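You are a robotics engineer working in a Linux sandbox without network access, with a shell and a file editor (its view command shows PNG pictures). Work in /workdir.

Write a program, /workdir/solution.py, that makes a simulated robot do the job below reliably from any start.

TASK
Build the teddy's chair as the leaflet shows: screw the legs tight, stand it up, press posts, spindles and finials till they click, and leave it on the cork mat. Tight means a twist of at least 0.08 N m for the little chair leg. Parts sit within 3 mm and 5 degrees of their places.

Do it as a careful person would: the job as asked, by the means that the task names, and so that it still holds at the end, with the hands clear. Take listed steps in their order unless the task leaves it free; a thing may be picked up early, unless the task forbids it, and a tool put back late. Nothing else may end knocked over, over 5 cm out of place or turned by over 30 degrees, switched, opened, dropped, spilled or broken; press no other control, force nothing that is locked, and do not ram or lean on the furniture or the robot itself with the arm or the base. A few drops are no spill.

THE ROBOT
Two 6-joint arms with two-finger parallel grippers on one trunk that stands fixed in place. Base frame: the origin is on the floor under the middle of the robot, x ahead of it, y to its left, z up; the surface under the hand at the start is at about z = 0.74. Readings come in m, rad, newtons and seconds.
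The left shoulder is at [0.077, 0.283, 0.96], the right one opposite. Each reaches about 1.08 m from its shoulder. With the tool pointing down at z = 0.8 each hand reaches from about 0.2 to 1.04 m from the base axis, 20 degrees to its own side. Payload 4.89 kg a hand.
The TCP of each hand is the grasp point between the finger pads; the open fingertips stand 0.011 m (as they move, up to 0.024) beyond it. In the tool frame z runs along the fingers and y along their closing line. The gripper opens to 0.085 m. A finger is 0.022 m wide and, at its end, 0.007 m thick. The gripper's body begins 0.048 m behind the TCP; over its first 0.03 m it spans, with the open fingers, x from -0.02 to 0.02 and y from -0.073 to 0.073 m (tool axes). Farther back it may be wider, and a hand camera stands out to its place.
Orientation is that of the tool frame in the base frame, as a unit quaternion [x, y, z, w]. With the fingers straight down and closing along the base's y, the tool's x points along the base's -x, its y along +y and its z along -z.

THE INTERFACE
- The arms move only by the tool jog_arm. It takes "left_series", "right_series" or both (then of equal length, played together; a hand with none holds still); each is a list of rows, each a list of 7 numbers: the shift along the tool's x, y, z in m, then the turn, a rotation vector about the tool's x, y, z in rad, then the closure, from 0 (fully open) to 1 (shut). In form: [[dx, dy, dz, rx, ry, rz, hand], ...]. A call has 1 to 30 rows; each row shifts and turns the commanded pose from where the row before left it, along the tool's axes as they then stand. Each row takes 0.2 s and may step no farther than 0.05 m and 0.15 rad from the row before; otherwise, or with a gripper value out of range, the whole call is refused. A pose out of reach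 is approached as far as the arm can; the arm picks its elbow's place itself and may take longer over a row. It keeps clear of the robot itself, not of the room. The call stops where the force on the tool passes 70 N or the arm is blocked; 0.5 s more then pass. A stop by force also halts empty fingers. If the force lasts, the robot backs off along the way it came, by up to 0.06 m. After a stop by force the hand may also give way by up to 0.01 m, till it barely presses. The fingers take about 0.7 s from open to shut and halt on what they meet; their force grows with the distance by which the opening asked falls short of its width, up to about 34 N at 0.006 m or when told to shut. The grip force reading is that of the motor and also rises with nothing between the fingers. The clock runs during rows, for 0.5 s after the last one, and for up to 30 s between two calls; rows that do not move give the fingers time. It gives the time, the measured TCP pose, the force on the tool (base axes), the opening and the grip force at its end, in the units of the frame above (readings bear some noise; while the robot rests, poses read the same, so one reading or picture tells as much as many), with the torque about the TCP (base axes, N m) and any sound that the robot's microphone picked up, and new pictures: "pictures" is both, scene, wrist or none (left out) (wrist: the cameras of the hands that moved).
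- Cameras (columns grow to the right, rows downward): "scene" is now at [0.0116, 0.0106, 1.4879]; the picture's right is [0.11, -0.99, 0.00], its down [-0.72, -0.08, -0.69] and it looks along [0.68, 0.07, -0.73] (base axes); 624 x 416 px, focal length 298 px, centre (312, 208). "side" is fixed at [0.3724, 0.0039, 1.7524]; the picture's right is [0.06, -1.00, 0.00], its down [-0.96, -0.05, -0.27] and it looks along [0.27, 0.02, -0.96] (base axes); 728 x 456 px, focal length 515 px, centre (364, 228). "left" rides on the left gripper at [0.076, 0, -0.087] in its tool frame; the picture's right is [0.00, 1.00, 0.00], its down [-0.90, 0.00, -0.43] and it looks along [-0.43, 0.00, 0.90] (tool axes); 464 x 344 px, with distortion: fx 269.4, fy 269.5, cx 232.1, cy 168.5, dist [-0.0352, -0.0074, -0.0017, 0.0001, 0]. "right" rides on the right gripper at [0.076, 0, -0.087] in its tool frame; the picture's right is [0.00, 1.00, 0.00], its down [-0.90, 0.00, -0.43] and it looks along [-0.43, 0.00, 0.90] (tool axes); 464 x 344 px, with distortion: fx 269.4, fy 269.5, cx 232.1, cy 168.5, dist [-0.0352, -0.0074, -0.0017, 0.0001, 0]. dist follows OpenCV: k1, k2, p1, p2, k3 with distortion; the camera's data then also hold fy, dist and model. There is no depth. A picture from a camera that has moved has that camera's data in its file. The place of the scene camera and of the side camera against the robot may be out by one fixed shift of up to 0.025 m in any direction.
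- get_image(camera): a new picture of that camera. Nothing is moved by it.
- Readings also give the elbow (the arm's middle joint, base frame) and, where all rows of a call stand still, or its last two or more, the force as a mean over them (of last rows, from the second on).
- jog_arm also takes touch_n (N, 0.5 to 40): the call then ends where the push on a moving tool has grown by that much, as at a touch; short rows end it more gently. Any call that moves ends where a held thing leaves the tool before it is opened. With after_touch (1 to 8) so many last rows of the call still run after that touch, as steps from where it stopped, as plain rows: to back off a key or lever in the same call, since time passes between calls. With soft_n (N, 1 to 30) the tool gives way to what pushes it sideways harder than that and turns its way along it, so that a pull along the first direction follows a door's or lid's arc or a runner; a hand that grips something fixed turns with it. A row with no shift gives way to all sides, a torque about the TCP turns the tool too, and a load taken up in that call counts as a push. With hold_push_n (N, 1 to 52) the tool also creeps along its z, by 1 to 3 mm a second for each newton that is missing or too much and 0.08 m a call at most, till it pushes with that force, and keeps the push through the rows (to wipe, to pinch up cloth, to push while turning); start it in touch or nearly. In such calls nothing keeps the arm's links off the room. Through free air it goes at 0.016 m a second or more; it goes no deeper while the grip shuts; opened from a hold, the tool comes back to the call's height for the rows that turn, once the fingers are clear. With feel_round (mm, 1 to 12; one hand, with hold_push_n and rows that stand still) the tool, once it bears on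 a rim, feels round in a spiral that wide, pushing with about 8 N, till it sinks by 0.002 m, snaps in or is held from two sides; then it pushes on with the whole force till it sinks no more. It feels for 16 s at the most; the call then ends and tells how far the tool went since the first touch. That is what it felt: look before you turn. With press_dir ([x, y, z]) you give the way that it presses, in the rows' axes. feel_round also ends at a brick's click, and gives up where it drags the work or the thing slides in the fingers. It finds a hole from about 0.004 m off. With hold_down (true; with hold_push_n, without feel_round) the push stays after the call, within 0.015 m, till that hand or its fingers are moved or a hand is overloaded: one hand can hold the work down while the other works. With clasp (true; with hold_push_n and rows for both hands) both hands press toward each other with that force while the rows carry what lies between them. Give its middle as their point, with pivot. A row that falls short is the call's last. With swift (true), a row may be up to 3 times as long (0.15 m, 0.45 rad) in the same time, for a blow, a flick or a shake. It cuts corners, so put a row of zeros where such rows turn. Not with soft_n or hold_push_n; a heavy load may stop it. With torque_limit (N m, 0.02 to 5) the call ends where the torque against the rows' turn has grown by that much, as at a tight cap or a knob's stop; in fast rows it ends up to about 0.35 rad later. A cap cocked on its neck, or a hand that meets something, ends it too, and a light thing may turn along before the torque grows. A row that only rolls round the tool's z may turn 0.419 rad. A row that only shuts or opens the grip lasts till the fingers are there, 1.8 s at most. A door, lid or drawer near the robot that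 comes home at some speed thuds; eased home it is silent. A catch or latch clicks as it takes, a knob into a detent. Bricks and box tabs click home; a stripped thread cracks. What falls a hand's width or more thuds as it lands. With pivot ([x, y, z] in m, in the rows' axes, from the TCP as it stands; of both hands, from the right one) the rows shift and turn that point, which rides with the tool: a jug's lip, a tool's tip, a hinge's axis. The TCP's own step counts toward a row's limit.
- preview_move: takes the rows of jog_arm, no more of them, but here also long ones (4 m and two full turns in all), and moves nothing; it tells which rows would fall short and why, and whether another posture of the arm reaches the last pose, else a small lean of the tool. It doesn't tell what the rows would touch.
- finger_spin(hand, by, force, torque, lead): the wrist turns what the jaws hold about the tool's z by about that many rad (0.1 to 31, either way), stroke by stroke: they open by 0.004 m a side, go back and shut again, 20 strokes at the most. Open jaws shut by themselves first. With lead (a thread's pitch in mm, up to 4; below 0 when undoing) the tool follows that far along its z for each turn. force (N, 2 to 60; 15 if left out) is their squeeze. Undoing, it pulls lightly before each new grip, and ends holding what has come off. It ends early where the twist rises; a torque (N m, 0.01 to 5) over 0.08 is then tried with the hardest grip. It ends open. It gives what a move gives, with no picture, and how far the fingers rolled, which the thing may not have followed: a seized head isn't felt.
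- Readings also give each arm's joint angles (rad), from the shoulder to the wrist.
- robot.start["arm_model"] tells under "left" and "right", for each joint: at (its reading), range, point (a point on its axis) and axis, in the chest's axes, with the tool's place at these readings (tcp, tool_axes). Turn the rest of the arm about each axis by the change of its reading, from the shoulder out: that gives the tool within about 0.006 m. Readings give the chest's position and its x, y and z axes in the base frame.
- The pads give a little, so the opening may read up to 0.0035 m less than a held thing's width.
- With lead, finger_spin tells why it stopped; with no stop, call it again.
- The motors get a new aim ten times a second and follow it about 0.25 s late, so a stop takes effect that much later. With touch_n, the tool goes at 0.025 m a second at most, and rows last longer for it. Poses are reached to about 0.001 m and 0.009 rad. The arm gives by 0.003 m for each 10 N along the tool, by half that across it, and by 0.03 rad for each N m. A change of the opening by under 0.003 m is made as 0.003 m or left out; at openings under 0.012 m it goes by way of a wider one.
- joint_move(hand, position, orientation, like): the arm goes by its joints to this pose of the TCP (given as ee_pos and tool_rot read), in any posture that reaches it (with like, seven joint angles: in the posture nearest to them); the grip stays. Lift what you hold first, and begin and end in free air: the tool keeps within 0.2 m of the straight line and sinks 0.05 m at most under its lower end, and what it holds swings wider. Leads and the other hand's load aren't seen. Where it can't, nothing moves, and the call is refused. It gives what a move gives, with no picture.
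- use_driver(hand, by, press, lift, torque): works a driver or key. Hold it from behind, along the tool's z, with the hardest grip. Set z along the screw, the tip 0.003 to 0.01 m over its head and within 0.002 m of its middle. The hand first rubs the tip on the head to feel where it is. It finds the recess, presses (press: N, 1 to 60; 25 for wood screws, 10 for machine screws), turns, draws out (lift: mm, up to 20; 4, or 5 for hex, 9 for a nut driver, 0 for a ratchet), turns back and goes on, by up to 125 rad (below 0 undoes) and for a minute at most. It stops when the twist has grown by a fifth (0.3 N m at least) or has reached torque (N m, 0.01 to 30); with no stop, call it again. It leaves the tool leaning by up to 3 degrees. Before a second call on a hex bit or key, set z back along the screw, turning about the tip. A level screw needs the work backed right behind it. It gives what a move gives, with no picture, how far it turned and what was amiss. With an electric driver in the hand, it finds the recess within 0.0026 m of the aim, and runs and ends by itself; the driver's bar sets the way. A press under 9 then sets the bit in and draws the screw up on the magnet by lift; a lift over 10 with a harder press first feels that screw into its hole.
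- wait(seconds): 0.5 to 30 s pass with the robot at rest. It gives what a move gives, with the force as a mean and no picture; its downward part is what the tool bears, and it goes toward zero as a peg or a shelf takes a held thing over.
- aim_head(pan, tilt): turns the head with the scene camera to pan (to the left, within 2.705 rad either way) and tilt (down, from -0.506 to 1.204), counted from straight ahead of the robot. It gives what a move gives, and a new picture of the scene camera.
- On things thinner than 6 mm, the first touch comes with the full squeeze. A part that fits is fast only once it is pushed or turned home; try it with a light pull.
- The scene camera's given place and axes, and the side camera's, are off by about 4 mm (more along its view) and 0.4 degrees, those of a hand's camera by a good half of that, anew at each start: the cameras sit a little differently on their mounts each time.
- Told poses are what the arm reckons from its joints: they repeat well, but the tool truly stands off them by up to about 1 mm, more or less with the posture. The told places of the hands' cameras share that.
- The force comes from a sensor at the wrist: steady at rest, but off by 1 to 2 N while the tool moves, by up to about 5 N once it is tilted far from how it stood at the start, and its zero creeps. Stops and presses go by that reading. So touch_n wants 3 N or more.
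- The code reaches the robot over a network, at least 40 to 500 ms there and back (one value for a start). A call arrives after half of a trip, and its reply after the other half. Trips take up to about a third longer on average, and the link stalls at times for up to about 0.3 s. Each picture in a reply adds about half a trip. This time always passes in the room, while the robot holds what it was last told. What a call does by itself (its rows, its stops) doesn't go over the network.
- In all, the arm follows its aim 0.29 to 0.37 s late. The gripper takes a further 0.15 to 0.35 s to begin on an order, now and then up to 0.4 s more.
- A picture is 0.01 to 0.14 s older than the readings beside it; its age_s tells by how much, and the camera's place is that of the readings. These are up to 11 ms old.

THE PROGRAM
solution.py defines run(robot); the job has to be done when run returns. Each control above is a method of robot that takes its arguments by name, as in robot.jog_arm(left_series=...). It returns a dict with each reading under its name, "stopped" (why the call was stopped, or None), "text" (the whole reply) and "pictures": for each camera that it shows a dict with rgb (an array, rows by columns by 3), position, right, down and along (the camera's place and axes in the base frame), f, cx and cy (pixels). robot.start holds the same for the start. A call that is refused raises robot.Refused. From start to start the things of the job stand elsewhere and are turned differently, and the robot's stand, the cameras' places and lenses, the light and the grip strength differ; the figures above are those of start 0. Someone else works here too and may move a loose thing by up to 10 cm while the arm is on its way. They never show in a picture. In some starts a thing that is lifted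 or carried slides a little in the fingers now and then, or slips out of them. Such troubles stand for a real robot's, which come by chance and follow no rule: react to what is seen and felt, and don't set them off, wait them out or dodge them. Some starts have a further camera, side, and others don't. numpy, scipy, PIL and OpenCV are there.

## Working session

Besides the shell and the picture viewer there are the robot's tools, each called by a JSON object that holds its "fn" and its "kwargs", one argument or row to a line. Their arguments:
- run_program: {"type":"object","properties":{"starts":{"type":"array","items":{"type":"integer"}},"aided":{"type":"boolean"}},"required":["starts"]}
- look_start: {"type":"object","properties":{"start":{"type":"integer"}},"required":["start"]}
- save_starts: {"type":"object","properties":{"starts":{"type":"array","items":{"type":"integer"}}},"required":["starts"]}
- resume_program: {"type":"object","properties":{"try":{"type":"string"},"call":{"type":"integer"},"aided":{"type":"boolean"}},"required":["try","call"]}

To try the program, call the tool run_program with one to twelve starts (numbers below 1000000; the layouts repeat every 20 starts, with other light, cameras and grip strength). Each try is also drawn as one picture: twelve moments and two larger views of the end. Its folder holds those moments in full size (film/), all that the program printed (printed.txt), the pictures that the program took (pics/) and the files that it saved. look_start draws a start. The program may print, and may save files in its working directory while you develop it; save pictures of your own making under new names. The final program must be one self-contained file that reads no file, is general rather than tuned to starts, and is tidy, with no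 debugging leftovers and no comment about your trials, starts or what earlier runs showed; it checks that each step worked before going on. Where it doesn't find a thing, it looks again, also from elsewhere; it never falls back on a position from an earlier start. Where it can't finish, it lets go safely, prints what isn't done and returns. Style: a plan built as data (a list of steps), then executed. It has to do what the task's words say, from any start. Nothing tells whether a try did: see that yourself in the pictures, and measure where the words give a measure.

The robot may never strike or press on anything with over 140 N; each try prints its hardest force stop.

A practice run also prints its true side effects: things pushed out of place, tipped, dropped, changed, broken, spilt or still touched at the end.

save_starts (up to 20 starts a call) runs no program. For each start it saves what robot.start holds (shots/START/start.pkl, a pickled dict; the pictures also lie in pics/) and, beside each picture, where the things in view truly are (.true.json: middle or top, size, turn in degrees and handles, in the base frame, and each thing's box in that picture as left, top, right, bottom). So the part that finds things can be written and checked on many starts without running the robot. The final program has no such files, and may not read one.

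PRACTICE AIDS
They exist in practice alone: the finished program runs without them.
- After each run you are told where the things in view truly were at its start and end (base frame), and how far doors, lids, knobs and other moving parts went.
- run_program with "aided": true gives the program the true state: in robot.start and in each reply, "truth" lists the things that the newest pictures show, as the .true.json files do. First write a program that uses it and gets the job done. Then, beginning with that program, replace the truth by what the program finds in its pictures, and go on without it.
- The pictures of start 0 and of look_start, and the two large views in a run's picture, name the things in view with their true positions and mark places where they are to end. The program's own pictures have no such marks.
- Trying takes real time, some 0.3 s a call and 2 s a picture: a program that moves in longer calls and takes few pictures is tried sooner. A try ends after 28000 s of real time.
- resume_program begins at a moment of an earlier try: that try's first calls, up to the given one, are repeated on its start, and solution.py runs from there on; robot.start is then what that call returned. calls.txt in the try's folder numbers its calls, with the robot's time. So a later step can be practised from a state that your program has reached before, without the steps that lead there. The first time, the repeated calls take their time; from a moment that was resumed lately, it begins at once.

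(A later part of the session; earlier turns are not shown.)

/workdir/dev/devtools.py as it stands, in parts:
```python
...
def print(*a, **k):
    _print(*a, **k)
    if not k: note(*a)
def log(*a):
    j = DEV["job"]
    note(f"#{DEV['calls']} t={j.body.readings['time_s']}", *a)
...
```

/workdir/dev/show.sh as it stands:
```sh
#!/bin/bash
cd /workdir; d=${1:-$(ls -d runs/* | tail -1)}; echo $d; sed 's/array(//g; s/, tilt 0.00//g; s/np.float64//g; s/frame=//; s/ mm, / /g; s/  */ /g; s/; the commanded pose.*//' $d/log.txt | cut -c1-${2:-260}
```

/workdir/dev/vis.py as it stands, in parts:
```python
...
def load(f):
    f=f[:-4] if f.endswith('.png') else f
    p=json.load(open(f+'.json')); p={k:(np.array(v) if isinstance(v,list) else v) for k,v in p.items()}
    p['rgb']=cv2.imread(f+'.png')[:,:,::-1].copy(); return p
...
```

{"fn": "run_program", "kwargs": {
  "starts": [5,6,7,8,9,10,11,12,13,14,15,16],
  "aided": true
}}

```text
start 5: the program ran to its end; ended at 986 s after 520 calls; force stops 0; side effects: none; picture: runs/019_start5/film.png
truly, at the start (base frame, m): cork mat top [0.766, 0.034, 0.744], turned -111.0 degrees; little chair seat middle [0.766, 0.034, 0.753], turned 69.0 degrees; armrest middle [0.769, 0.294, 0.773], turned -74.0 degrees; armrest middle [0.659, 0.354, 0.773], turned 16.0 degrees; top rail middle [0.63, -0.305, 0.777], turned -90.0 degrees; little chair leg middle [0.774, 0.423, 0.818], turned -74.0 degrees; little chair leg middle [0.792, 0.361, 0.818], turned -74.0 degrees; little chair leg middle [0.712, 0.405, 0.818], turned -74.0 degrees; little chair leg middle [0.729, 0.343, 0.818], turned -74.0 degrees; back post middle [0.81, -0.245, 0.824], turned -90.0 degrees; back post middle [0.81, -0.365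, 0.824], turned -90.0 degrees; short arm post middle [0.695, -0.245, 0.789], turned -90.0 degrees; short arm post middle [0.695, -0.365, 0.789], turned -90.0 degrees; back spindle middle [0.753, -0.245, 0.821], turned -90.0 degrees; back spindle middle [0.78, -0.305, 0.821], turned -90.0 degrees; back spindle middle [0.753, -0.365, 0.821], turned -90.0 degrees
truly, at the end (base frame, m): cork mat top [0.767, 0.034, 0.744], turned -111.0 degrees; little chair seat middle [0.739, 0.012, 0.878], turned 74.0 degrees; armrest middle [0.752, 0.077, 0.952], turned 74.0 degrees; armrest middle [0.715, -0.051, 0.952], turned 74.0 degrees; top rail middle [0.684, 0.027, 1.029], turned 74.0 degrees; little chair leg middle [0.712, 0.069, 0.811], turned -128.0 degrees; little chair leg middle [0.767, -0.046, 0.811], turned -107.0 degrees; little chair leg middle [0.793, 0.046, 0.811], turned -106.0 degrees; little chair leg middle [0.686, -0.023, 0.811], turned -106.0 degrees; back post middle [0.702, 0.091, 0.951], turned -106.0 degrees; back post middle [0.665, -0.036, 0.951], turned -106.0 degrees; short arm post middle [0.791, 0.065, 0.916], turned 163.0 degrees; short arm post middle [0.755, -0.062, 0.916], turned -16.0 degrees; back spindle middle [0.693, 0.058, 0.949], turned -16.0 degrees; back spindle middle [0.675, -0.003, 0.949], turned -16.0 degrees; back spindle middle [0.684, 0.028, 0.949], turned -16.0 degrees
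The chair is built and stands on the mat.

start 6: the program ran to its end; ended at 515 s after 245 calls; force stops 0; side effects: none; picture: runs/019_start6/film.png
truly, at the start (base frame, m): cork mat top [0.664, -0.036, 0.744], turned -106.0 degrees; little chair seat middle [0.664, -0.036, 0.753], turned 74.0 degrees; armrest middle [0.739, 0.224, 0.773], turned -92.0 degrees; armrest middle [0.653, 0.316, 0.773], turned -2.0 degrees; top rail middle [0.58, -0.355, 0.777], turned -90.0 degrees; little chair leg middle [0.784, 0.346, 0.818], turned -92.0 degrees; little chair leg middle [0.782, 0.281, 0.818], turned -92.0 degrees; little chair leg middle [0.719, 0.348, 0.818], turned -92.0 degrees; little chair leg middle [0.717, 0.283, 0.818], turned -92.0 degrees; back post middle [0.76, -0.295, 0.824], turned -90.0 degrees; back post middle [0.76, -0.415, 0.824], turned -90.0 degrees; short arm post middle [0.645, -0.295, 0.789], turned -90.0 degrees; short arm post middle [0.645, -0.415, 0.789], turned -90.0 degrees; back spindle middle [0.703, -0.295, 0.821], turned -90.0 degrees; back spindle middle [0.73, -0.355, 0.821], turned -90.0 degrees; back spindle middle [0.703, -0.415, 0.821], turned -90.0 degrees
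truly, at the end (base frame, m): cork mat top [0.665, -0.037, 0.744], turned -107.0 degrees; little chair seat middle [0.666, -0.037, 0.753], turned 73.0 degrees; armrest middle [0.739, 0.224, 0.773], turned -92.0 degrees; armrest middle [0.653, 0.316, 0.773], turned -2.0 degrees; top rail middle [0.58, -0.355, 0.777], turned -90.0 degrees; little chair leg middle [0.72, -0.003, 0.82], turned -103.0 degrees; little chair leg middle [0.612, -0.07, 0.82], turned -96.0 degrees; little chair leg middle [0.64, 0.022, 0.82], turned -102.0 degrees; little chair leg middle [0.692, -0.095, 0.82], turned -95.0 degrees; back post middle [0.76, -0.295, 0.824], turned -90.0 degrees; back post middle [0.76, -0.415, 0.824], turned -90.0 degrees; short arm post middle [0.645, -0.295, 0.789], turned -90.0 degrees; short arm post middle [0.645, -0.415, 0.789], turned -90.0 degrees; back spindle middle [0.703, -0.295, 0.821], turned -90.0 degrees; back spindle middle [0.73, -0.355, 0.821], turned -90.0 degrees; back spindle middle [0.703, -0.415, 0.821], turned -90.0 degrees
stand the chair up: the right arm does not reach [0.64 0.02 0.93]
stand the chair up: the right arm does not reach [0.64 0.02 0.93]
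stand the chair up: the right arm does not reach [0.64 0.02 0.93]
stand the chair up: the right arm does not reach [0.64 0.02 0.85]
stand the chair up: the right arm does not reach [0.64 0.02 0.85]
Not done: stand the chair up; press in part 5 (back post); press in part 6 (back post); press in part 7 (arm post); press in part 8 (arm post); put on part 9 (armrest); put on part 10 (armrest); press in part 11 (spindle); press in part 12 (spindle); press in part 13 (spindle); put on part 14 (top rail); press in part 15 (finial); press in part 16 (finial); look the chair over

start 7: the program ran to its end; ended at 567 s after 260 calls; force stops 0; side effects: none; picture: runs/019_start7/film.png
truly, at the start (base frame, m): cork mat top [0.76, -0.009, 0.744], turned -109.0 degrees; little chair seat middle [0.76, -0.009, 0.753], turned 71.0 degrees; armrest middle [0.802, 0.271, 0.773], turned -94.0 degrees; armrest middle [0.718, 0.365, 0.773], turned -4.0 degrees; top rail middle [0.68, -0.305, 0.777], turned -90.0 degrees; little chair leg middle [0.85, 0.391, 0.818], turned -94.0 degrees; little chair leg middle [0.846, 0.326, 0.818], turned -94.0 degrees; little chair leg middle [0.785, 0.395, 0.818], turned -94.0 degrees; little chair leg middle [0.781, 0.33, 0.818], turned -94.0 degrees; back post middle [0.86, -0.245, 0.824], turned -90.0 degrees; back post middle [0.86, -0.365, 0.824], turned -90.0 degrees; short arm post middle [0.745, -0.245, 0.789], turned -90.0 degrees; short arm post middle [0.745, -0.365, 0.789], turned -90.0 degrees; back spindle middle [0.803, -0.245, 0.821], turned -90.0 degrees; back spindle middle [0.83, -0.305, 0.821], turned -90.0 degrees; back spindle middle [0.803, -0.365, 0.821], turned -90.0 degrees
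truly, at the end (base frame, m): cork mat top [0.761, -0.01, 0.744], turned -109.0 degrees; little chair seat middle [0.75, -0.025, 0.753], turned -123.0 degrees; armrest middle [0.802, 0.271, 0.773], turned -94.0 degrees; armrest middle [0.718, 0.365, 0.773], turned -4.0 degrees; top rail middle [0.68, -0.305, 0.777], turned -90.0 degrees; little chair leg middle [0.688, -0.042, 0.82], turned 57.0 degrees; little chair leg middle [0.811, -0.008, 0.82], turned 65.0 degrees; little chair leg middle [0.758, -0.088, 0.82], turned 57.0 degrees; little chair leg middle [0.741, 0.038, 0.82], turned 63.0 degrees; back post middle [0.86, -0.245, 0.824], turned -90.0 degrees; back post middle [0.86, -0.365, 0.824], turned -90.0 degrees; short arm post middle [0.745, -0.245, 0.789], turned -90.0 degrees; short arm post middle [0.745, -0.365, 0.789], turned -90.0 degrees; back spindle middle [0.803, -0.245, 0.821], turned -90.0 degrees; back spindle middle [0.83, -0.305, 0.821], turned -90.0 degrees; back spindle middle [0.803, -0.365, 0.821], turned -90.0 degrees
stand the chair up: the right arm does not reach [ 0.78 -0.08  0.96]
stand the chair up: the left arm does not reach [0.5  0.5  1.08]
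stand the chair up: the left arm does not reach [0.5  0.5  1.08]
stand the chair up: the left arm does not reach [0.5  0.5  1.08]
stand the chair up: the left arm does not reach [0.5  0.5  1.08]
Not done: stand the chair up; press in part 5 (back post); press in part 6 (back post); press in part 7 (arm post); press in part 8 (arm post); put on part 9 (armrest); put on part 10 (armrest); press in part 11 (spindle); press in part 12 (spindle); press in part 13 (spindle); put on part 14 (top rail); press in part 15 (finial); press in part 16 (finial); look the chair over

start 8: the program ran to its end; ended at 384 s after 208 calls; force stops 0; side effects: none; picture: runs/019_start8/film.png
truly, at the start (base frame, m): cork mat top [0.744, -0.089, 0.744], turned -73.0 degrees; little chair seat middle [0.744, -0.089, 0.753], turned 107.0 degrees; armrest middle [0.778, 0.192, 0.773], turned -98.0 degrees; armrest middle [0.7, 0.292, 0.773], turned -8.0 degrees; top rail middle [0.63, -0.405, 0.777], turned -90.0 degrees; little chair leg middle [0.834, 0.309, 0.818], turned -98.0 degrees; little chair leg middle [0.825, 0.244, 0.818], turned -98.0 degrees; little chair leg middle [0.769, 0.317, 0.818], turned -98.0 degrees; little chair leg middle [0.761, 0.253, 0.818], turned -98.0 degrees; back post middle [0.81, -0.345, 0.824], turned -90.0 degrees; back post middle [0.81, -0.465, 0.824], turned -90.0 degrees; short arm post middle [0.695, -0.345, 0.789], turned -90.0 degrees; short arm post middle [0.695, -0.465, 0.789], turned -90.0 degrees; back spindle middle [0.753, -0.345, 0.821], turned -90.0 degrees; back spindle middle [0.78, -0.405, 0.821], turned -90.0 degrees; back spindle middle [0.753, -0.465, 0.821], turned -90.0 degrees
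truly, at the end (base frame, m): cork mat top [0.744, -0.089, 0.744], turned -73.0 degrees; little chair seat middle [0.73, -0.074, 0.753], turned 111.0 degrees; armrest middle [0.778, 0.192, 0.773], turned -98.0 degrees; armrest middle [0.7, 0.292, 0.773], turned -8.0 degrees; top rail middle [0.63, -0.405, 0.777], turned -90.0 degrees; little chair leg middle [0.831, 0.239, 0.771], turned -116.0 degrees; little chair leg middle [0.709, -0.134, 0.82], turned -50.0 degrees; little chair leg middle [0.674, -0.044, 0.82], turned -53.0 degrees; little chair leg middle [0.787, -0.103, 0.82], turned -52.0 degrees; back post middle [0.81, -0.345, 0.824], turned -90.0 degrees; back post middle [0.81, -0.465, 0.824], turned -90.0 degrees; short arm post middle [0.695, -0.345, 0.789], turned -90.0 degrees; short arm post middle [0.695, -0.465, 0.789], turned -90.0 degrees; back spindle middle [0.753, -0.345, 0.821], turned -90.0 degrees; back spindle middle [0.78, -0.405, 0.821], turned -90.0 degrees; back spindle middle [0.753, -0.465, 0.821], turned -90.0 degrees
screw in part 4 (leg): the left hand lost what it held
screw in part 4 (leg): a leg is not where it was
screw in part 4 (leg): a leg is not where it was
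screw in part 4 (leg): a leg is not where it was
screw in part 4 (leg): a leg is not where it was
Not done: screw in part 4 (leg); stand the chair up; press in part 5 (back post); press in part 6 (back post); press in part 7 (arm post); press in part 8 (arm post); put on part 9 (armrest); put on part 10 (armrest); press in part 11 (spindle); press in part 12 (spindle); press in part 13 (spindle); put on part 14 (top rail); press in part 15 (finial); press in part 16 (finial); look the chair over

start 9: the program ran to its end; ended at 747 s after 327 calls; force stops 0; side effects: none; picture: runs/019_start9/film.png
truly, at the start (base frame, m): cork mat top [0.708, -0.089, 0.744], turned -76.0 degrees; little chair seat middle [0.708, -0.089, 0.753], turned 104.0 degrees; armrest middle [0.801, 0.18, 0.773], turned -78.0 degrees; armrest middle [0.695, 0.247, 0.773], turned 12.0 degrees; top rail middle [0.63, -0.405, 0.777], turned -90.0 degrees; little chair leg middle [0.814, 0.308, 0.818], turned -78.0 degrees; little chair leg middle [0.828, 0.245, 0.818], turned -78.0 degrees; little chair leg middle [0.751, 0.295, 0.818], turned -78.0 degrees; little chair leg middle [0.764, 0.231, 0.818], turned -78.0 degrees; back post middle [0.81, -0.345, 0.824], turned -90.0 degrees; back post middle [0.81, -0.465, 0.824], turned -90.0 degrees; short arm post middle [0.695, -0.345, 0.789], turned -90.0 degrees; short arm post middle [0.695, -0.465, 0.789], turned -90.0 degrees; back spindle middle [0.753, -0.345, 0.821], turned -90.0 degrees; back spindle middle [0.78, -0.405, 0.821], turned -90.0 degrees; back spindle middle [0.753, -0.465, 0.821], turned -90.0 degrees
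truly, at the end (base frame, m): cork mat top [0.708, -0.09, 0.744], turned -76.0 degrees; little chair seat middle [0.706, -0.072, 0.878], turned 76.0 degrees; armrest middle [0.801, 0.18, 0.773], turned -78.0 degrees; armrest middle [0.695, 0.247, 0.773], turned 12.0 degrees; top rail middle [0.63, -0.405, 0.777], turned -90.0 degrees; little chair leg middle [0.677, -0.015, 0.811], turned -119.0 degrees; little chair leg middle [0.735, -0.129, 0.811], turned -125.0 degrees; little chair leg middle [0.759, -0.036, 0.811], turned -121.0 degrees; little chair leg middle [0.654, -0.108, 0.811], turned -118.0 degrees; back post middle [0.666, 0.006, 0.951], turned -104.0 degrees; back post middle [0.634, -0.122, 0.951], turned -103.0 degrees; short arm post middle [0.741, 0.023, 0.752], turned -159.0 degrees; short arm post middle [0.695, -0.465, 0.789], turned -90.0 degrees; back spindle middle [0.753, -0.345, 0.821], turned -90.0 degrees; back spindle middle [0.78, -0.405, 0.821], turned -90.0 degrees; back spindle middle [0.753, -0.465, 0.821], turned -90.0 degrees
press in part 6 (back post): the right hand lost what it held
press in part 7 (arm post): the right hand lost what it held
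press in part 7 (arm post): a arm post is not where it was
press in part 7 (arm post): a arm post is not where it was
  return _methods._mean(a, axis=axis, dtype=dtype,
  ret = um.true_divide(
press in part 7 (arm post): a arm post is not where it was
press in part 7 (arm post): a arm post is not where it was
Not done: press in part 7 (arm post); press in part 8 (arm post); put on part 9 (armrest); put on part 10 (armrest); press in part 11 (spindle); press in part 12 (spindle); press in part 13 (spindle); put on part 14 (top rail); press in part 15 (finial); press in part 16 (finial); look the chair over

start 10: the program ran to its end; ended at 1070 s after 520 calls; force stops 0; side effects: none; picture: runs/019_start10/film.png
truly, at the start (base frame, m): cork mat top [0.743, -0.044, 0.744], turned -90.0 degrees; little chair seat middle [0.743, -0.044, 0.753], turned 90.0 degrees; armrest middle [0.825, 0.232, 0.773], turned -83.0 degrees; armrest middle [0.724, 0.308, 0.773], turned 7.0 degrees; top rail middle [0.68, -0.355, 0.777], turned -90.0 degrees; little chair leg middle [0.848, 0.36, 0.818], turned -83.0 degrees; little chair leg middle [0.857, 0.295, 0.818], turned -83.0 degrees; little chair leg middle [0.784, 0.351, 0.818], turned -83.0 degrees; little chair leg middle [0.792, 0.287, 0.818], turned -83.0 degrees; back post middle [0.86, -0.295, 0.824], turned -90.0 degrees; back post middle [0.86, -0.415, 0.824], turned -90.0 degrees; short arm post middle [0.745, -0.295, 0.789], turned -90.0 degrees; short arm post middle [0.745, -0.415, 0.789], turned -90.0 degrees; back spindle middle [0.803, -0.295, 0.821], turned -90.0 degrees; back spindle middle [0.83, -0.355, 0.821], turned -90.0 degrees; back spindle middle [0.803, -0.415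, 0.821], turned -90.0 degrees
truly, at the end (base frame, m): cork mat top [0.746, -0.043, 0.744], turned -90.0 degrees; little chair seat middle [0.749, -0.027, 0.878], turned 72.0 degrees; armrest middle [0.763, 0.039, 0.952], turned 72.0 degrees; armrest middle [0.722, -0.087, 0.952], turned 71.0 degrees; top rail middle [0.694, -0.009, 1.029], turned 72.0 degrees; little chair leg middle [0.724, 0.032, 0.811], turned -125.0 degrees; little chair leg middle [0.773, -0.085, 0.811], turned -130.0 degrees; little chair leg middle [0.804, 0.006, 0.811], turned -123.0 degrees; little chair leg middle [0.694, -0.059, 0.811], turned -111.0 degrees; back post middle [0.714, 0.054, 0.951], turned -108.0 degrees; back post middle [0.673, -0.071, 0.951], turned -108.0 degrees; short arm post middle [0.802, 0.025, 0.916], turned 162.0 degrees; short arm post middle [0.761, -0.1, 0.916], turned -19.0 degrees; back spindle middle [0.703, 0.022, 0.949], turned -18.0 degrees; back spindle middle [0.683, -0.039, 0.949], turned -18.0 degrees; back spindle middle [0.693, -0.008, 0.949], turned -18.0 degrees
The chair is built and stands on the mat.

start 11: the program ran to its end; ended at 838 s after 362 calls; force stops 0; side effects: wc rack back is still touched; wc spindle1 is still touched; picture: runs/019_start11/film.png
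truly, at the start (base frame, m): cork mat top [0.66, -0.006, 0.744], turned -111.0 degrees; little chair seat middle [0.66, -0.006, 0.753], turned 69.0 degrees; armrest middle [0.751, 0.299, 0.773], turned -80.0 degrees; armrest middle [0.647, 0.37, 0.773], turned 10.0 degrees; top rail middle [0.58, -0.305, 0.777], turned -90.0 degrees; little chair leg middle [0.769, 0.427, 0.818], turned -80.0 degrees; little chair leg middle [0.78, 0.363, 0.818], turned -80.0 degrees; little chair leg middle [0.705, 0.416, 0.818], turned -80.0 degrees; little chair leg middle [0.716, 0.352, 0.818], turned -80.0 degrees; back post middle [0.76, -0.245, 0.824], turned -90.0 degrees; back post middle [0.76, -0.365, 0.824], turned -90.0 degrees; short arm post middle [0.645, -0.245, 0.789], turned -90.0 degrees; short arm post middle [0.645, -0.365, 0.789], turned -90.0 degrees; back spindle middle [0.703, -0.245, 0.821], turned -90.0 degrees; back spindle middle [0.73, -0.305, 0.821], turned -90.0 degrees; back spindle middle [0.703, -0.365, 0.821], turned -90.0 degrees
truly, at the end (base frame, m): cork mat top [0.661, -0.007, 0.744], turned -111.0 degrees; little chair seat middle [0.661, -0.006, 0.878], turned 69.0 degrees; armrest middle [0.751, 0.299, 0.773], turned -80.0 degrees; armrest middle [0.647, 0.37, 0.773], turned 10.0 degrees; top rail middle [0.58, -0.305, 0.777], turned -90.0 degrees; little chair leg middle [0.639, 0.054, 0.811], turned -112.0 degrees; little chair leg middle [0.683, -0.066, 0.811], turned -110.0 degrees; little chair leg middle [0.718, 0.024, 0.811], turned -111.0 degrees; little chair leg middle [0.605, -0.036, 0.811], turned -113.0 degrees; back post middle [0.63, 0.076, 0.951], turned -111.0 degrees; back post middle [0.584, -0.047, 0.951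], turned -111.0 degrees; short arm post middle [0.717, 0.043, 0.916], turned 159.0 degrees; short arm post middle [0.601, -0.181, 0.749], turned 55.0 degrees; back spindle middle [0.703, -0.245, 0.821], turned -90.0 degrees; back spindle middle [0.73, -0.305, 0.821], turned -89.0 degrees; back spindle middle [0.703, -0.365, 0.821], turned -90.0 degrees
screw in part 2 (leg): a leg did not go in
press in part 8 (arm post): the right hand lost what it held
press in part 8 (arm post): a arm post is not where it was
press in part 8 (arm post): the hand did not get a good hold of a arm post
press in part 8 (arm post): the hand did not get a good hold of a arm post
press in part 8 (arm post): the hand did not get a good hold of a arm post
Not done: press in part 8 (arm post); put on part 9 (armrest); put on part 10 (armrest); press in part 11 (spindle); press in part 12 (spindle); press in part 13 (spindle); put on part 14 (top rail); press in part 15 (finial); press in part 16 (finial); look the chair over

start 12: the program ran to its end; ended at 1020 s after 517 calls; force stops 0; side effects: none; picture: runs/019_start12/film.png
truly, at the start (base frame, m): cork mat top [0.644, 0.027, 0.744], turned -107.0 degrees; little chair seat middle [0.644, 0.027, 0.753], turned 73.0 degrees; armrest middle [0.754, 0.288, 0.773], turned -69.0 degrees; armrest middle [0.639, 0.339, 0.773], turned 21.0 degrees; top rail middle [0.58, -0.305, 0.777], turned -90.0 degrees; little chair leg middle [0.748, 0.418, 0.818], turned -69.0 degrees; little chair leg middle [0.771, 0.357, 0.818], turned -69.0 degrees; little chair leg middle [0.687, 0.395, 0.818], turned -69.0 degrees; little chair leg middle [0.71, 0.334, 0.818], turned -69.0 degrees; back post middle [0.76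, -0.245, 0.824], turned -90.0 degrees; back post middle [0.76, -0.365, 0.824], turned -90.0 degrees; short arm post middle [0.645, -0.245, 0.789], turned -90.0 degrees; short arm post middle [0.645, -0.365, 0.789], turned -90.0 degrees; back spindle middle [0.703, -0.245, 0.821], turned -90.0 degrees; back spindle middle [0.73, -0.305, 0.821], turned -90.0 degrees; back spindle middle [0.703, -0.365, 0.821], turned -90.0 degrees
truly, at the end (base frame, m): cork mat top [0.646, 0.027, 0.744], turned -107.0 degrees; little chair seat middle [0.646, 0.031, 0.878], turned 74.0 degrees; armrest middle [0.657, 0.097, 0.952], turned 74.0 degrees; armrest middle [0.622, -0.03, 0.952], turned 74.0 degrees; top rail middle [0.591, 0.046, 1.029], turned 74.0 degrees; little chair leg middle [0.619, 0.089, 0.811], turned -109.0 degrees; little chair leg middle [0.673, -0.026, 0.811], turned -114.0 degrees; little chair leg middle [0.593, -0.003, 0.811], turned -118.0 degrees; back post middle [0.608, 0.111, 0.951], turned -106.0 degrees; back post middle [0.572, -0.016, 0.951], turned -106.0 degrees; short arm post middle [0.698, 0.085, 0.916], turned 164.0 degrees; short arm post middle [0.662, -0.042, 0.916], turned -16.0 degrees; back spindle middle [0.599, 0.078, 0.949], turned -16.0 degrees; back spindle middle [0.582, 0.016, 0.949], turned -16.0 degrees; back spindle middle [0.59, 0.047, 0.949], turned -16.0 degrees; finial middle [0.609, 0.11, 1.05], turned -106.0 degrees
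The chair is built and stands on the mat.

start 13: the program ran to its end; ended at 1072 s after 532 calls; force stops 0; side effects: none; picture: runs/019_start13/film.png
truly, at the start (base frame, m): cork mat top [0.759, 0.011, 0.744], turned -71.0 degrees; little chair seat middle [0.759, 0.011, 0.753], turned 109.0 degrees; armrest middle [0.792, 0.262, 0.773], turned -102.0 degrees; armrest middle [0.722, 0.367, 0.773], turned -12.0 degrees; top rail middle [0.63, -0.355, 0.777], turned -90.0 degrees; little chair leg middle [0.856, 0.374, 0.818], turned -102.0 degrees; little chair leg middle [0.843, 0.311, 0.818], turned -102.0 degrees; little chair leg middle [0.793, 0.388, 0.818], turned -102.0 degrees; little chair leg middle [0.779, 0.324, 0.818], turned -102.0 degrees; back post middle [0.81, -0.295, 0.824], turned -90.0 degrees; back post middle [0.81, -0.415, 0.824], turned -90.0 degrees; short arm post middle [0.695, -0.295, 0.789], turned -90.0 degrees; short arm post middle [0.695, -0.415, 0.789], turned -90.0 degrees; back spindle middle [0.753, -0.295, 0.821], turned -90.0 degrees; back spindle middle [0.78, -0.355, 0.821], turned -90.0 degrees; back spindle middle [0.753, -0.415, 0.821], turned -90.0 degrees
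truly, at the end (base frame, m): cork mat top [0.76, 0.012, 0.744], turned -71.0 degrees; little chair seat middle [0.746, 0.018, 0.878], turned 95.0 degrees; armrest middle [0.733, 0.083, 0.952], turned 95.0 degrees; armrest middle [0.746, -0.048, 0.952], turned 95.0 degrees; top rail middle [0.689, 0.012, 1.029], turned 95.0 degrees; little chair leg middle [0.7, 0.062, 0.811], turned -98.0 degrees; little chair leg middle [0.792, -0.026, 0.811], turned -102.0 degrees; little chair leg middle [0.783, 0.069, 0.811], turned -99.0 degrees; little chair leg middle [0.708, -0.034, 0.811], turned -101.0 degrees; back post middle [0.682, 0.078, 0.951], turned -84.0 degrees; back post middle [0.694, -0.053, 0.951], turned -84.0 degrees; short arm post middle [0.775, 0.087, 0.916], turned -175.0 degrees; short arm post middle [0.787, -0.045, 0.916], turned 5.0 degrees; back spindle middle [0.685, 0.044, 0.949], turned 6.0 degrees; back spindle middle [0.691, -0.019, 0.949], turned 5.0 degrees; back spindle middle [0.688, 0.012, 0.949], turned 6.0 degrees
stand the chair up: the seat has moved
The chair is built and stands on the mat.

start 14: the program ran to its end; ended at 887 s after 464 calls; force stops 0; side effects: none; picture: runs/019_start14/film.png
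truly, at the start (base frame, m): cork mat top [0.642, -0.026, 0.744], turned -75.0 degrees; little chair seat middle [0.642, -0.026, 0.753], turned 105.0 degrees; armrest middle [0.747, 0.238, 0.773], turned -72.0 degrees; armrest middle [0.634, 0.293, 0.773], turned 18.0 degrees; top rail middle [0.58, -0.355, 0.777], turned -90.0 degrees; little chair leg middle [0.746, 0.367, 0.818], turned -72.0 degrees; little chair leg middle [0.767, 0.305, 0.818], turned -72.0 degrees; little chair leg middle [0.685, 0.347, 0.818], turned -72.0 degrees; little chair leg middle [0.705, 0.285, 0.818], turned -72.0 degrees; back post middle [0.76, -0.295, 0.824], turned -90.0 degrees; back post middle [0.76, -0.415, 0.824], turned -90.0 degrees; short arm post middle [0.645, -0.295, 0.789], turned -90.0 degrees; short arm post middle [0.645, -0.415, 0.789], turned -90.0 degrees; back spindle middle [0.703, -0.295, 0.821], turned -90.0 degrees; back spindle middle [0.73, -0.355, 0.821], turned -90.0 degrees; back spindle middle [0.703, -0.415, 0.821], turned -90.0 degrees
truly, at the end (base frame, m): cork mat top [0.644, -0.025, 0.744], turned -75.0 degrees; little chair seat middle [0.646, -0.024, 0.878], turned 96.0 degrees; armrest middle [0.632, 0.041, 0.952], turned 96.0 degrees; armrest middle [0.647, -0.09, 0.952], turned 96.0 degrees; top rail middle [0.58, -0.355, 0.777], turned -90.0 degrees; little chair leg middle [0.599, 0.019, 0.811], turned -103.0 degrees; little chair leg middle [0.693, -0.067, 0.811], turned -104.0 degrees; little chair leg middle [0.683, 0.028, 0.811], turned -99.0 degrees; little chair leg middle [0.609, -0.076, 0.811], turned -101.0 degrees; back post middle [0.581, 0.036, 0.951], turned -84.0 degrees; back post middle [0.595, -0.096, 0.951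], turned -84.0 degrees; short arm post middle [0.674, 0.045, 0.916], turned -174.0 degrees; short arm post middle [0.688, -0.086, 0.916], turned 5.0 degrees; back spindle middle [0.585, 0.002, 0.949], turned 6.0 degrees; back spindle middle [0.73, -0.355, 0.821], turned -90.0 degrees; back spindle middle [0.711, -0.182, 0.746], turned -115.0 degrees
press in part 12 (spindle): the right hand lost what it held
press in part 12 (spindle): a spindle is not where it was
press in part 12 (spindle): a spindle is not where it was
press in part 12 (spindle): a spindle is not where it was
press in part 12 (spindle): a spindle is not where it was
Not done: press in part 12 (spindle); press in part 13 (spindle); put on part 14 (top rail); press in part 15 (finial); press in part 16 (finial); look the chair over

start 15: the program ran to its end; ended at 1105 s after 516 calls; force stops 0; side effects: wc arm1 is still touched; picture: runs/019_start15/film.png
truly, at the start (base frame, m): cork mat top [0.655, -0.01, 0.744], turned -69.0 degrees; little chair seat middle [0.655, -0.01, 0.753], turned 111.0 degrees; armrest middle [0.69, 0.224, 0.773], turned -99.0 degrees; armrest middle [0.615, 0.325, 0.773], turned -9.0 degrees; top rail middle [0.58, -0.355, 0.777], turned -90.0 degrees; little chair leg middle [0.748, 0.339, 0.818], turned -99.0 degrees; little chair leg middle [0.738, 0.275, 0.818], turned -99.0 degrees; little chair leg middle [0.684, 0.349, 0.818], turned -99.0 degrees; little chair leg middle [0.674, 0.285, 0.818], turned -99.0 degrees; back post middle [0.76, -0.295, 0.824], turned -90.0 degrees; back post middle [0.76, -0.415, 0.824], turned -90.0 degrees; short arm post middle [0.645, -0.295, 0.789], turned -90.0 degrees; short arm post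 middle [0.645, -0.415, 0.789], turned -90.0 degrees; back spindle middle [0.703, -0.295, 0.821], turned -90.0 degrees; back spindle middle [0.73, -0.355, 0.821], turned -90.0 degrees; back spindle middle [0.703, -0.415, 0.821], turned -90.0 degrees
truly, at the end (base frame, m): cork mat top [0.657, -0.009, 0.744], turned -69.0 degrees; little chair seat middle [0.657, -0.005, 0.878], turned 95.0 degrees; armrest middle [0.69, 0.224, 0.773], turned -99.0 degrees; armrest middle [0.671, -0.071, 0.986], turned 98.0 degrees; top rail middle [0.58, -0.355, 0.777], turned -90.0 degrees; little chair leg middle [0.61, 0.039, 0.811], turned -101.0 degrees; little chair leg middle [0.703, -0.049, 0.811], turned -95.0 degrees; little chair leg middle [0.694, 0.046, 0.811], turned -93.0 degrees; little chair leg middle [0.619, -0.057, 0.811], turned -88.0 degrees; back post middle [0.593, 0.055, 0.951], turned -84.0 degrees; back post middle [0.605, -0.076, 0.951], turned -85.0 degrees; short arm post middle [0.685, 0.063, 0.916], turned -175.0 degrees; short arm post middle [0.697, -0.068, 0.916], turned 5.0 degrees; back spindle middle [0.703, -0.295, 0.821], turned -90.0 degrees; back spindle middle [0.73, -0.355, 0.821], turned -90.0 degrees; back spindle middle [0.703, -0.415, 0.821], turned -90.0 degrees
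screw in part 4 (leg): a leg did not go in
stand the chair up: the seat has moved
put on part 9 (armrest): an armrest did not go down onto its posts
put on part 9 (armrest): an armrest did not go down onto its posts
put on part 9 (armrest): an armrest did not go down onto its posts
put on part 9 (armrest): an armrest did not go down onto its posts
put on part 9 (armrest): an armrest did not go down onto its posts
Not done: put on part 9 (armrest); put on part 10 (armrest); press in part 11 (spindle); press in part 12 (spindle); press in part 13 (spindle); put on part 14 (top rail); press in part 15 (finial); press in part 16 (finial); look the chair over

start 16: the program ran to its end; ended at 487 s after 257 calls; force stops 0; side effects: none; picture: runs/019_start16/film.png
truly, at the start (base frame, m): cork mat top [0.663, -0.054, 0.744], turned -104.0 degrees; little chair seat middle [0.663, -0.054, 0.753], turned 76.0 degrees; armrest middle [0.728, 0.207, 0.773], turned -100.0 degrees; armrest middle [0.655, 0.31, 0.773], turned -10.0 degrees; top rail middle [0.58, -0.405, 0.777], turned -90.0 degrees; little chair leg middle [0.788, 0.322, 0.818], turned -100.0 degrees; little chair leg middle [0.777, 0.258, 0.818], turned -100.0 degrees; little chair leg middle [0.724, 0.333, 0.818], turned -100.0 degrees; little chair leg middle [0.713, 0.269, 0.818], turned -100.0 degrees; back post middle [0.76, -0.345, 0.824], turned -90.0 degrees; back post middle [0.76, -0.465, 0.824], turned -90.0 degrees; short arm post middle [0.645, -0.345, 0.789], turned -90.0 degrees; short arm post middle [0.645, -0.465, 0.789], turned -90.0 degrees; back spindle middle [0.703, -0.345, 0.821], turned -90.0 degrees; back spindle middle [0.73, -0.405, 0.821],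 turned -90.0 degrees; back spindle middle [0.703, -0.465, 0.821], turned -90.0 degrees
truly, at the end (base frame, m): cork mat top [0.664, -0.054, 0.744], turned -104.0 degrees; little chair seat middle [0.664, -0.055, 0.753], turned 76.0 degrees; armrest middle [0.728, 0.207, 0.773], turned -100.0 degrees; armrest middle [0.655, 0.31, 0.773], turned -10.0 degrees; top rail middle [0.58, -0.405, 0.777], turned -90.0 degrees; little chair leg middle [0.716, -0.018, 0.82], turned -92.0 degrees; little chair leg middle [0.612, -0.091, 0.82], turned -89.0 degrees; little chair leg middle [0.634, 0.002, 0.82], turned -94.0 degrees; little chair leg middle [0.694, -0.111, 0.82], turned -86.0 degrees; back post middle [0.76, -0.345, 0.824], turned -90.0 degrees; back post middle [0.76, -0.465, 0.824], turned -90.0 degrees; short arm post middle [0.645, -0.345, 0.789], turned -90.0 degrees; short arm post middle [0.645, -0.465, 0.789], turned -90.0 degrees; back spindle middle [0.703, -0.345, 0.821], turned -90.0 degrees; back spindle middle [0.73, -0.405, 0.821], turned -90.0 degrees; back spindle middle [0.703, -0.465, 0.821], turned -90.0 degrees
stand the chair up: the right arm does not reach [0.63 0.   0.93]
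stand the chair up: the right arm does not reach [0.63 0.   0.93]
stand the chair up: the right arm does not reach [0.63 0.   0.93]
stand the chair up: the right arm does not reach [0.63 0.   0.93]
stand the chair up: the right arm does not reach [0.63 0.   0.93]
Not done: stand the chair up; press in part 5 (back post); press in part 6 (back post); press in part 7 (arm post); press in part 8 (arm post); put on part 9 (armrest); put on part 10 (armrest); press in part 11 (spindle); press in part 12 (spindle); press in part 13 (spindle); put on part 14 (top rail); press in part 15 (finial); press in part 16 (finial); look the chair over
```

```bash
cd /workdir; for s in 8 9 11 14; do echo == $s; bash dev/show.sh runs/019_start$s 190 | grep -B5 -A4 -E "left the tool" | grep -v "^ TRUE \[" | cut -c1-190; done
```

```text
== 8
#169 t=336.4 turned 25.2 [-0.19 -0.38 -1.9 ] [ 0.13 0.04 -0.08] stopped in row 14 (left hand): the torque grew by the amount asked
#171 t=339.2 STEP 9 screw in part 4 (leg)
#173 t=344.5 tray 1.0 [-0.04 0.38 0. ]
#173 t=344.5 part leg 0.92 [0.09 0.34 0. ] 0.0
#177 t=351.8 grip 0.0204
#179 t=355.0 TEXT stopped in row 5 (left hand): the held thing left the tool
screw in part 4 (leg): the left hand lost what it held
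#179 t=355.0 TROUBLE
#184 t=359.6 tray 0.96 [0.09 0.11 0. ]
== 9
#255 t=607.5 STEP 12 press in part 6 (back post)
#257 t=612.6 tray 1.0 [ 0.53 -0.36 0. ]
#257 t=612.6 part back post 0.85 [-0.33 -0.43 0. ] 0.0
#262 t=622.7 grip 0.0117
#264 t=626.9 TEXT heard: thud
#264 t=626.9 TEXT stopped in row 7 (right hand): the held thing left the tool
press in part 6 (back post): the right hand lost what it held
#264 t=626.9 TROUBLE
#271 t=639.4 tray 1.0 [-0.05 0.21 0. ]
--
#285 t=670.3 STEP 13 press in part 7 (arm post)
#287 t=674.8 tray 1.0 [-0.62 -0.16 0. ]
#287 t=674.8 part arm post 0.91 [-0.88 0.01 0. ] 0.0
#290 t=682.0 grip 0.0164
#292 t=689.1 TEXT heard: thud, thud
#292 t=689.1 TEXT stopped in row 22 (right hand): the held thing left the tool
press in part 7 (arm post): the right hand lost what it held
#292 t=689.1 TROUBLE
#300 t=702.7 tray 1.0 [ 0.08 -0.11 0. ]
== 11
#314 t=733.3 STEP 14 press in part 8 (arm post)
#316 t=739.7 tray 1.0 [0.02 0.03 0. ]
#316 t=739.7 part arm post 0.88 [-0.59 -0.1 0. ] 0.0
#319 t=746.7 grip 0.0164
#321 t=752.4 TEXT heard: thud
#321 t=752.4 TEXT stopped in row 14 (right hand): the held thing left the tool
press in part 8 (arm post): the right hand lost what it held
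#321 t=752.4 TROUBLE
#328 t=765.3 tray 0.99 [ 0.21 -0.04 0. ]
== 14
#423 t=823.4 STEP 18 press in part 12 (spindle)
#425 t=828.3 tray 1.0 [ 0.27 -0.36 0. ]
#425 t=828.3 part spindle 0.94 [-0.48 -0.04 0. ] 0.0
#428 t=835.4 grip 0.0104
#430 t=840.1 TEXT heard: thud
#430 t=840.1 TEXT stopped in row 12 (right hand): the held thing left the tool
press in part 12 (spindle): the right hand lost what it held
#430 t=840.1 TROUBLE
#437 t=851.4 tray 0.99 [-0.23 -0.23 0. ]
```

```bash
cd /workdir && cat > dev/slides.py <<'EOF'
import sys,re,glob,numpy as np
for d in sys.argv[1:]:
    L=open(d+'/log.txt').read().split('\n'); step=''
    for i,l in enumerate(L):
        if ' STEP ' in l: step=' '.join(l.split()[3:])
        if 'TRUEHELD [(' in l:
            m=re.search(r'TRUEHELD \[\(array\(\[(.*?)\]\), (\w+)',l); v=np.array([float(x) for x in m.group(1).split(',')]); t=int(m.group(2)); t=min(t,180-t)
            if np.abs(v).max()>1.9 or t>1: print(d[5:],step,'true',v,t,'|',re.sub(r'\s+',' ',L[i-1])[:130])
EOF
python3 dev/slides.py runs/019_start*; grep -E "gauge|felt" runs/019_start*/log.txt | sed 's/runs.019_//; s/log.txt//' | cut -c1-100
```

```text
019_start11 7 screw in part 2 (leg) true [-0.17  0.05 17.6 ] 1 | #82 t=208.3 held 0.45 [ 0.22 -0. 84.3 ] [ 1.55 -0.61 -3.59] [ 0.45 -1.14 -0. ] 0.02
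019_start11 13 press in part 7 (arm post) true [0.2  0.41 2.9 ] 0 | #304 t=714.6 held 0.73 [ 0.48 -0. 42. ] [ 0.33 -0.13 2.08] [ 0.21 -0.52 -0. ] 0.0164
019_start15 9 screw in part 4 (leg) true [-0.34  0.75  2.3 ] 0 | #194 t=461.1 held 0.73 [-0.55 0. 85.3 ] [-0.72 -0.18 2.85] [ 0.13 0.53 -0. ] 0.0203
019_start15 9 screw in part 4 (leg) true [-0.94  0.86 -0.09] 2 | #210 t=504.0 held 0.69 [-0.46 0.06 87.5 ] [-2.42 0.82 0.54] [-0.58 1.71 -0. ] 0.0203
019_start15 12 press in part 6 (back post) true [-0.62 -1.17  2.8 ] 0 | #307 t=744.3 held 0.82 [ 0.6 -0. 95.6] [-0.07 0.11 1.33] [-0.07 0.04 0. ] 0.0116
019_start15 15 put on part 9 (armrest) true [-4.73  1.01  0.32] 1 | #363 t=865.5 held 0.36 [ 0.21 0. 21.4 ] [ 0.39 -0.35 -0.03] [ 0. 3.44 -0.95] 0.0252
019_start15 15 put on part 9 (armrest) true [-5.83  2.02  0.05] 3 | #368 t=872.8 held 0.38 [ 1.14 -1.38 21.4 ] [0.92 1.07 0.06] [-0. 1.45 -0.22] 0.0252
019_start15 15 put on part 9 (armrest) true [-9.88  0.62 -2.16] 36 | #390 t=908.3 held 0.23 [ 2.04 -0.28 21.46] [ 1.33 -0.86 0.11] [-0.02 -2.09 -1.81] 0.0252
019_start15 15 put on part 9 (armrest) true [-10.47   1.76  -1.68] 34 | #396 t=916.7 held 0.21 [ 2.99 -1.27 21.55] [1.1 0.29 0.06] [-0.01 0.76 -1.25] 0.0252
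019_start15 15 put on part 9 (armrest) true [-11.6    2.03  -2.55] 34 | #427 t=964.7 held 0.28 [ 3.93 -1.7 21.6 ] [1.57 1.36 0.11] [-0.01 1.65 -0.64] 0.0252
019_start15 15 put on part 9 (armrest) true [-13.54   1.45  -2.86] 35 | #432 t=972.0 held 0.18 [ 5.52 -0.46 21.71] [2.43 0.48 0.29] [0.04 4.9 0.97] 0.0252
019_start15 15 put on part 9 (armrest) true [-16.48   0.93  -3.  ] 39 | #463 t=1020.0 held 0.3 [ 8.7 -0.33 22.13] [-0.66 0.93 -0.09] [-0. -1.43 0.36] 0.0252
019_start15 15 put on part 9 (armrest) true [-15.95  -0.53  -2.3 ] 38 | #467 t=1026.1 held 0.21 [ 7.56 1.68 21.98] [-0.6 0.9 -0.09] [ 0. -0.65 0.64] 0.0252
019_start15 15 put on part 9 (armrest) true [-14.95  -1.4   -3.02] 37 | #489 t=1063.6 held 0.24 [ 6.98 2.53 21.89] [2.36 0.8 0.32] [0.04 4.14 0.96] 0.0252
019_start15 15 put on part 9 (armrest) true [-17.84  -3.13  -2.97] 41 | #493 t=1069.6 held 0.27 [ 9.46 3.2 22.24] [-1.2 -0.88 -0.27] [-0.02 3.72 -0.93] 0.0252
start11/:#86 t=230.6 felt [ 3.6  1.6 21. ]
start11/:#89 t=236.2 gauge 17.206880974586557
start15/:#55 t=142.6 felt [4.06 0.48 5.7 ]
start15/:#102 t=258.6 felt [-1.3  -0.13  3.1 ]
start15/:#199 t=485.5 felt [-0.87  3.18  6.6 ]
start15/:#202 t=490.8 gauge 2.2028964738712853
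start9/:#175 t=421.8 felt [3.36 1.52 5.3 ]
```

```bash
cd /workdir && for s in 8 9 11 14; do ls runs/019_start$s/v*.pkl | tail -4 | tr '\n' ' '; echo; done; python3 - <<'EOF'
import json,glob
d=json.load(open(glob.glob('/workdir/shots/3/pics/*scene.true.json')[0])); print(sorted({t['name'] for t in d['things']}))
for s in range(20):
    T={}
    for f in glob.glob(f'/workdir/shots/{s}/pics/*.true.json'):
        for t in json.load(open(f))['things']: T[t['name']]=t
    print(s,[(k,[int(1000*x) for x in t.get('centre',t.get('top'))][:2],t.get('yaw')) for k,t in T.items() if not any(w in k for w in ('leg','post','back spindle','armrest','rail','finial','seat'))])
EOF
```

```text
runs/019_start8/v0198.pkl runs/019_start8/v0200.pkl runs/019_start8/v0205.pkl runs/019_start8/v0207.pkl 
runs/019_start9/v0316.pkl runs/019_start9/v0318.pkl runs/019_start9/v0324.pkl runs/019_start9/v0326.pkl 
runs/019_start11/v0330.pkl runs/019_start11/v0336.pkl runs/019_start11/v0346.pkl runs/019_start11/v0357.pkl 
runs/019_start14/v0453.pkl runs/019_start14/v0455.pkl runs/019_start14/v0461.pkl runs/019_start14/v0463.pkl 
['armrest', 'back post', 'back spindle', 'cork mat', 'little chair leg', 'little chair seat', 'short arm post', 'top rail']
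0 [('cork mat', [718, 102], -110.0)]
1 [('cork mat', [690, -131], -79.0)]
2 [('cork mat', [692, -154], -91.0)]
3 [('cork mat', [656, 19], -77.0)]
4 [('cork mat', [757, -58], -112.0)]
5 [('cork mat', [766, 34], -111.0)]
6 [('cork mat', [664, -36], -106.0)]
7 [('cork mat', [760, -9], -109.0)]
8 [('cork mat', [744, -89], -73.0)]
9 [('cork mat', [708, -89], -76.0)]
10 [('cork mat', [743, -44], -90.0)]
11 [('cork mat', [660, -6], -111.0)]
12 [('cork mat', [644, 27], -107.0)]
13 [('cork mat', [759, 11], -71.0)]
14 [('cork mat', [642, -26], -75.0)]
15 [('cork mat', [655, -10], -69.0)]
16 [('cork mat', [663, -54], -104.0)]
17 [('cork mat', [656, -78], -74.0)]
18 [('cork mat', [766, -62], -115.0)]
19 [('cork mat', [739, 45], -66.0)]
```

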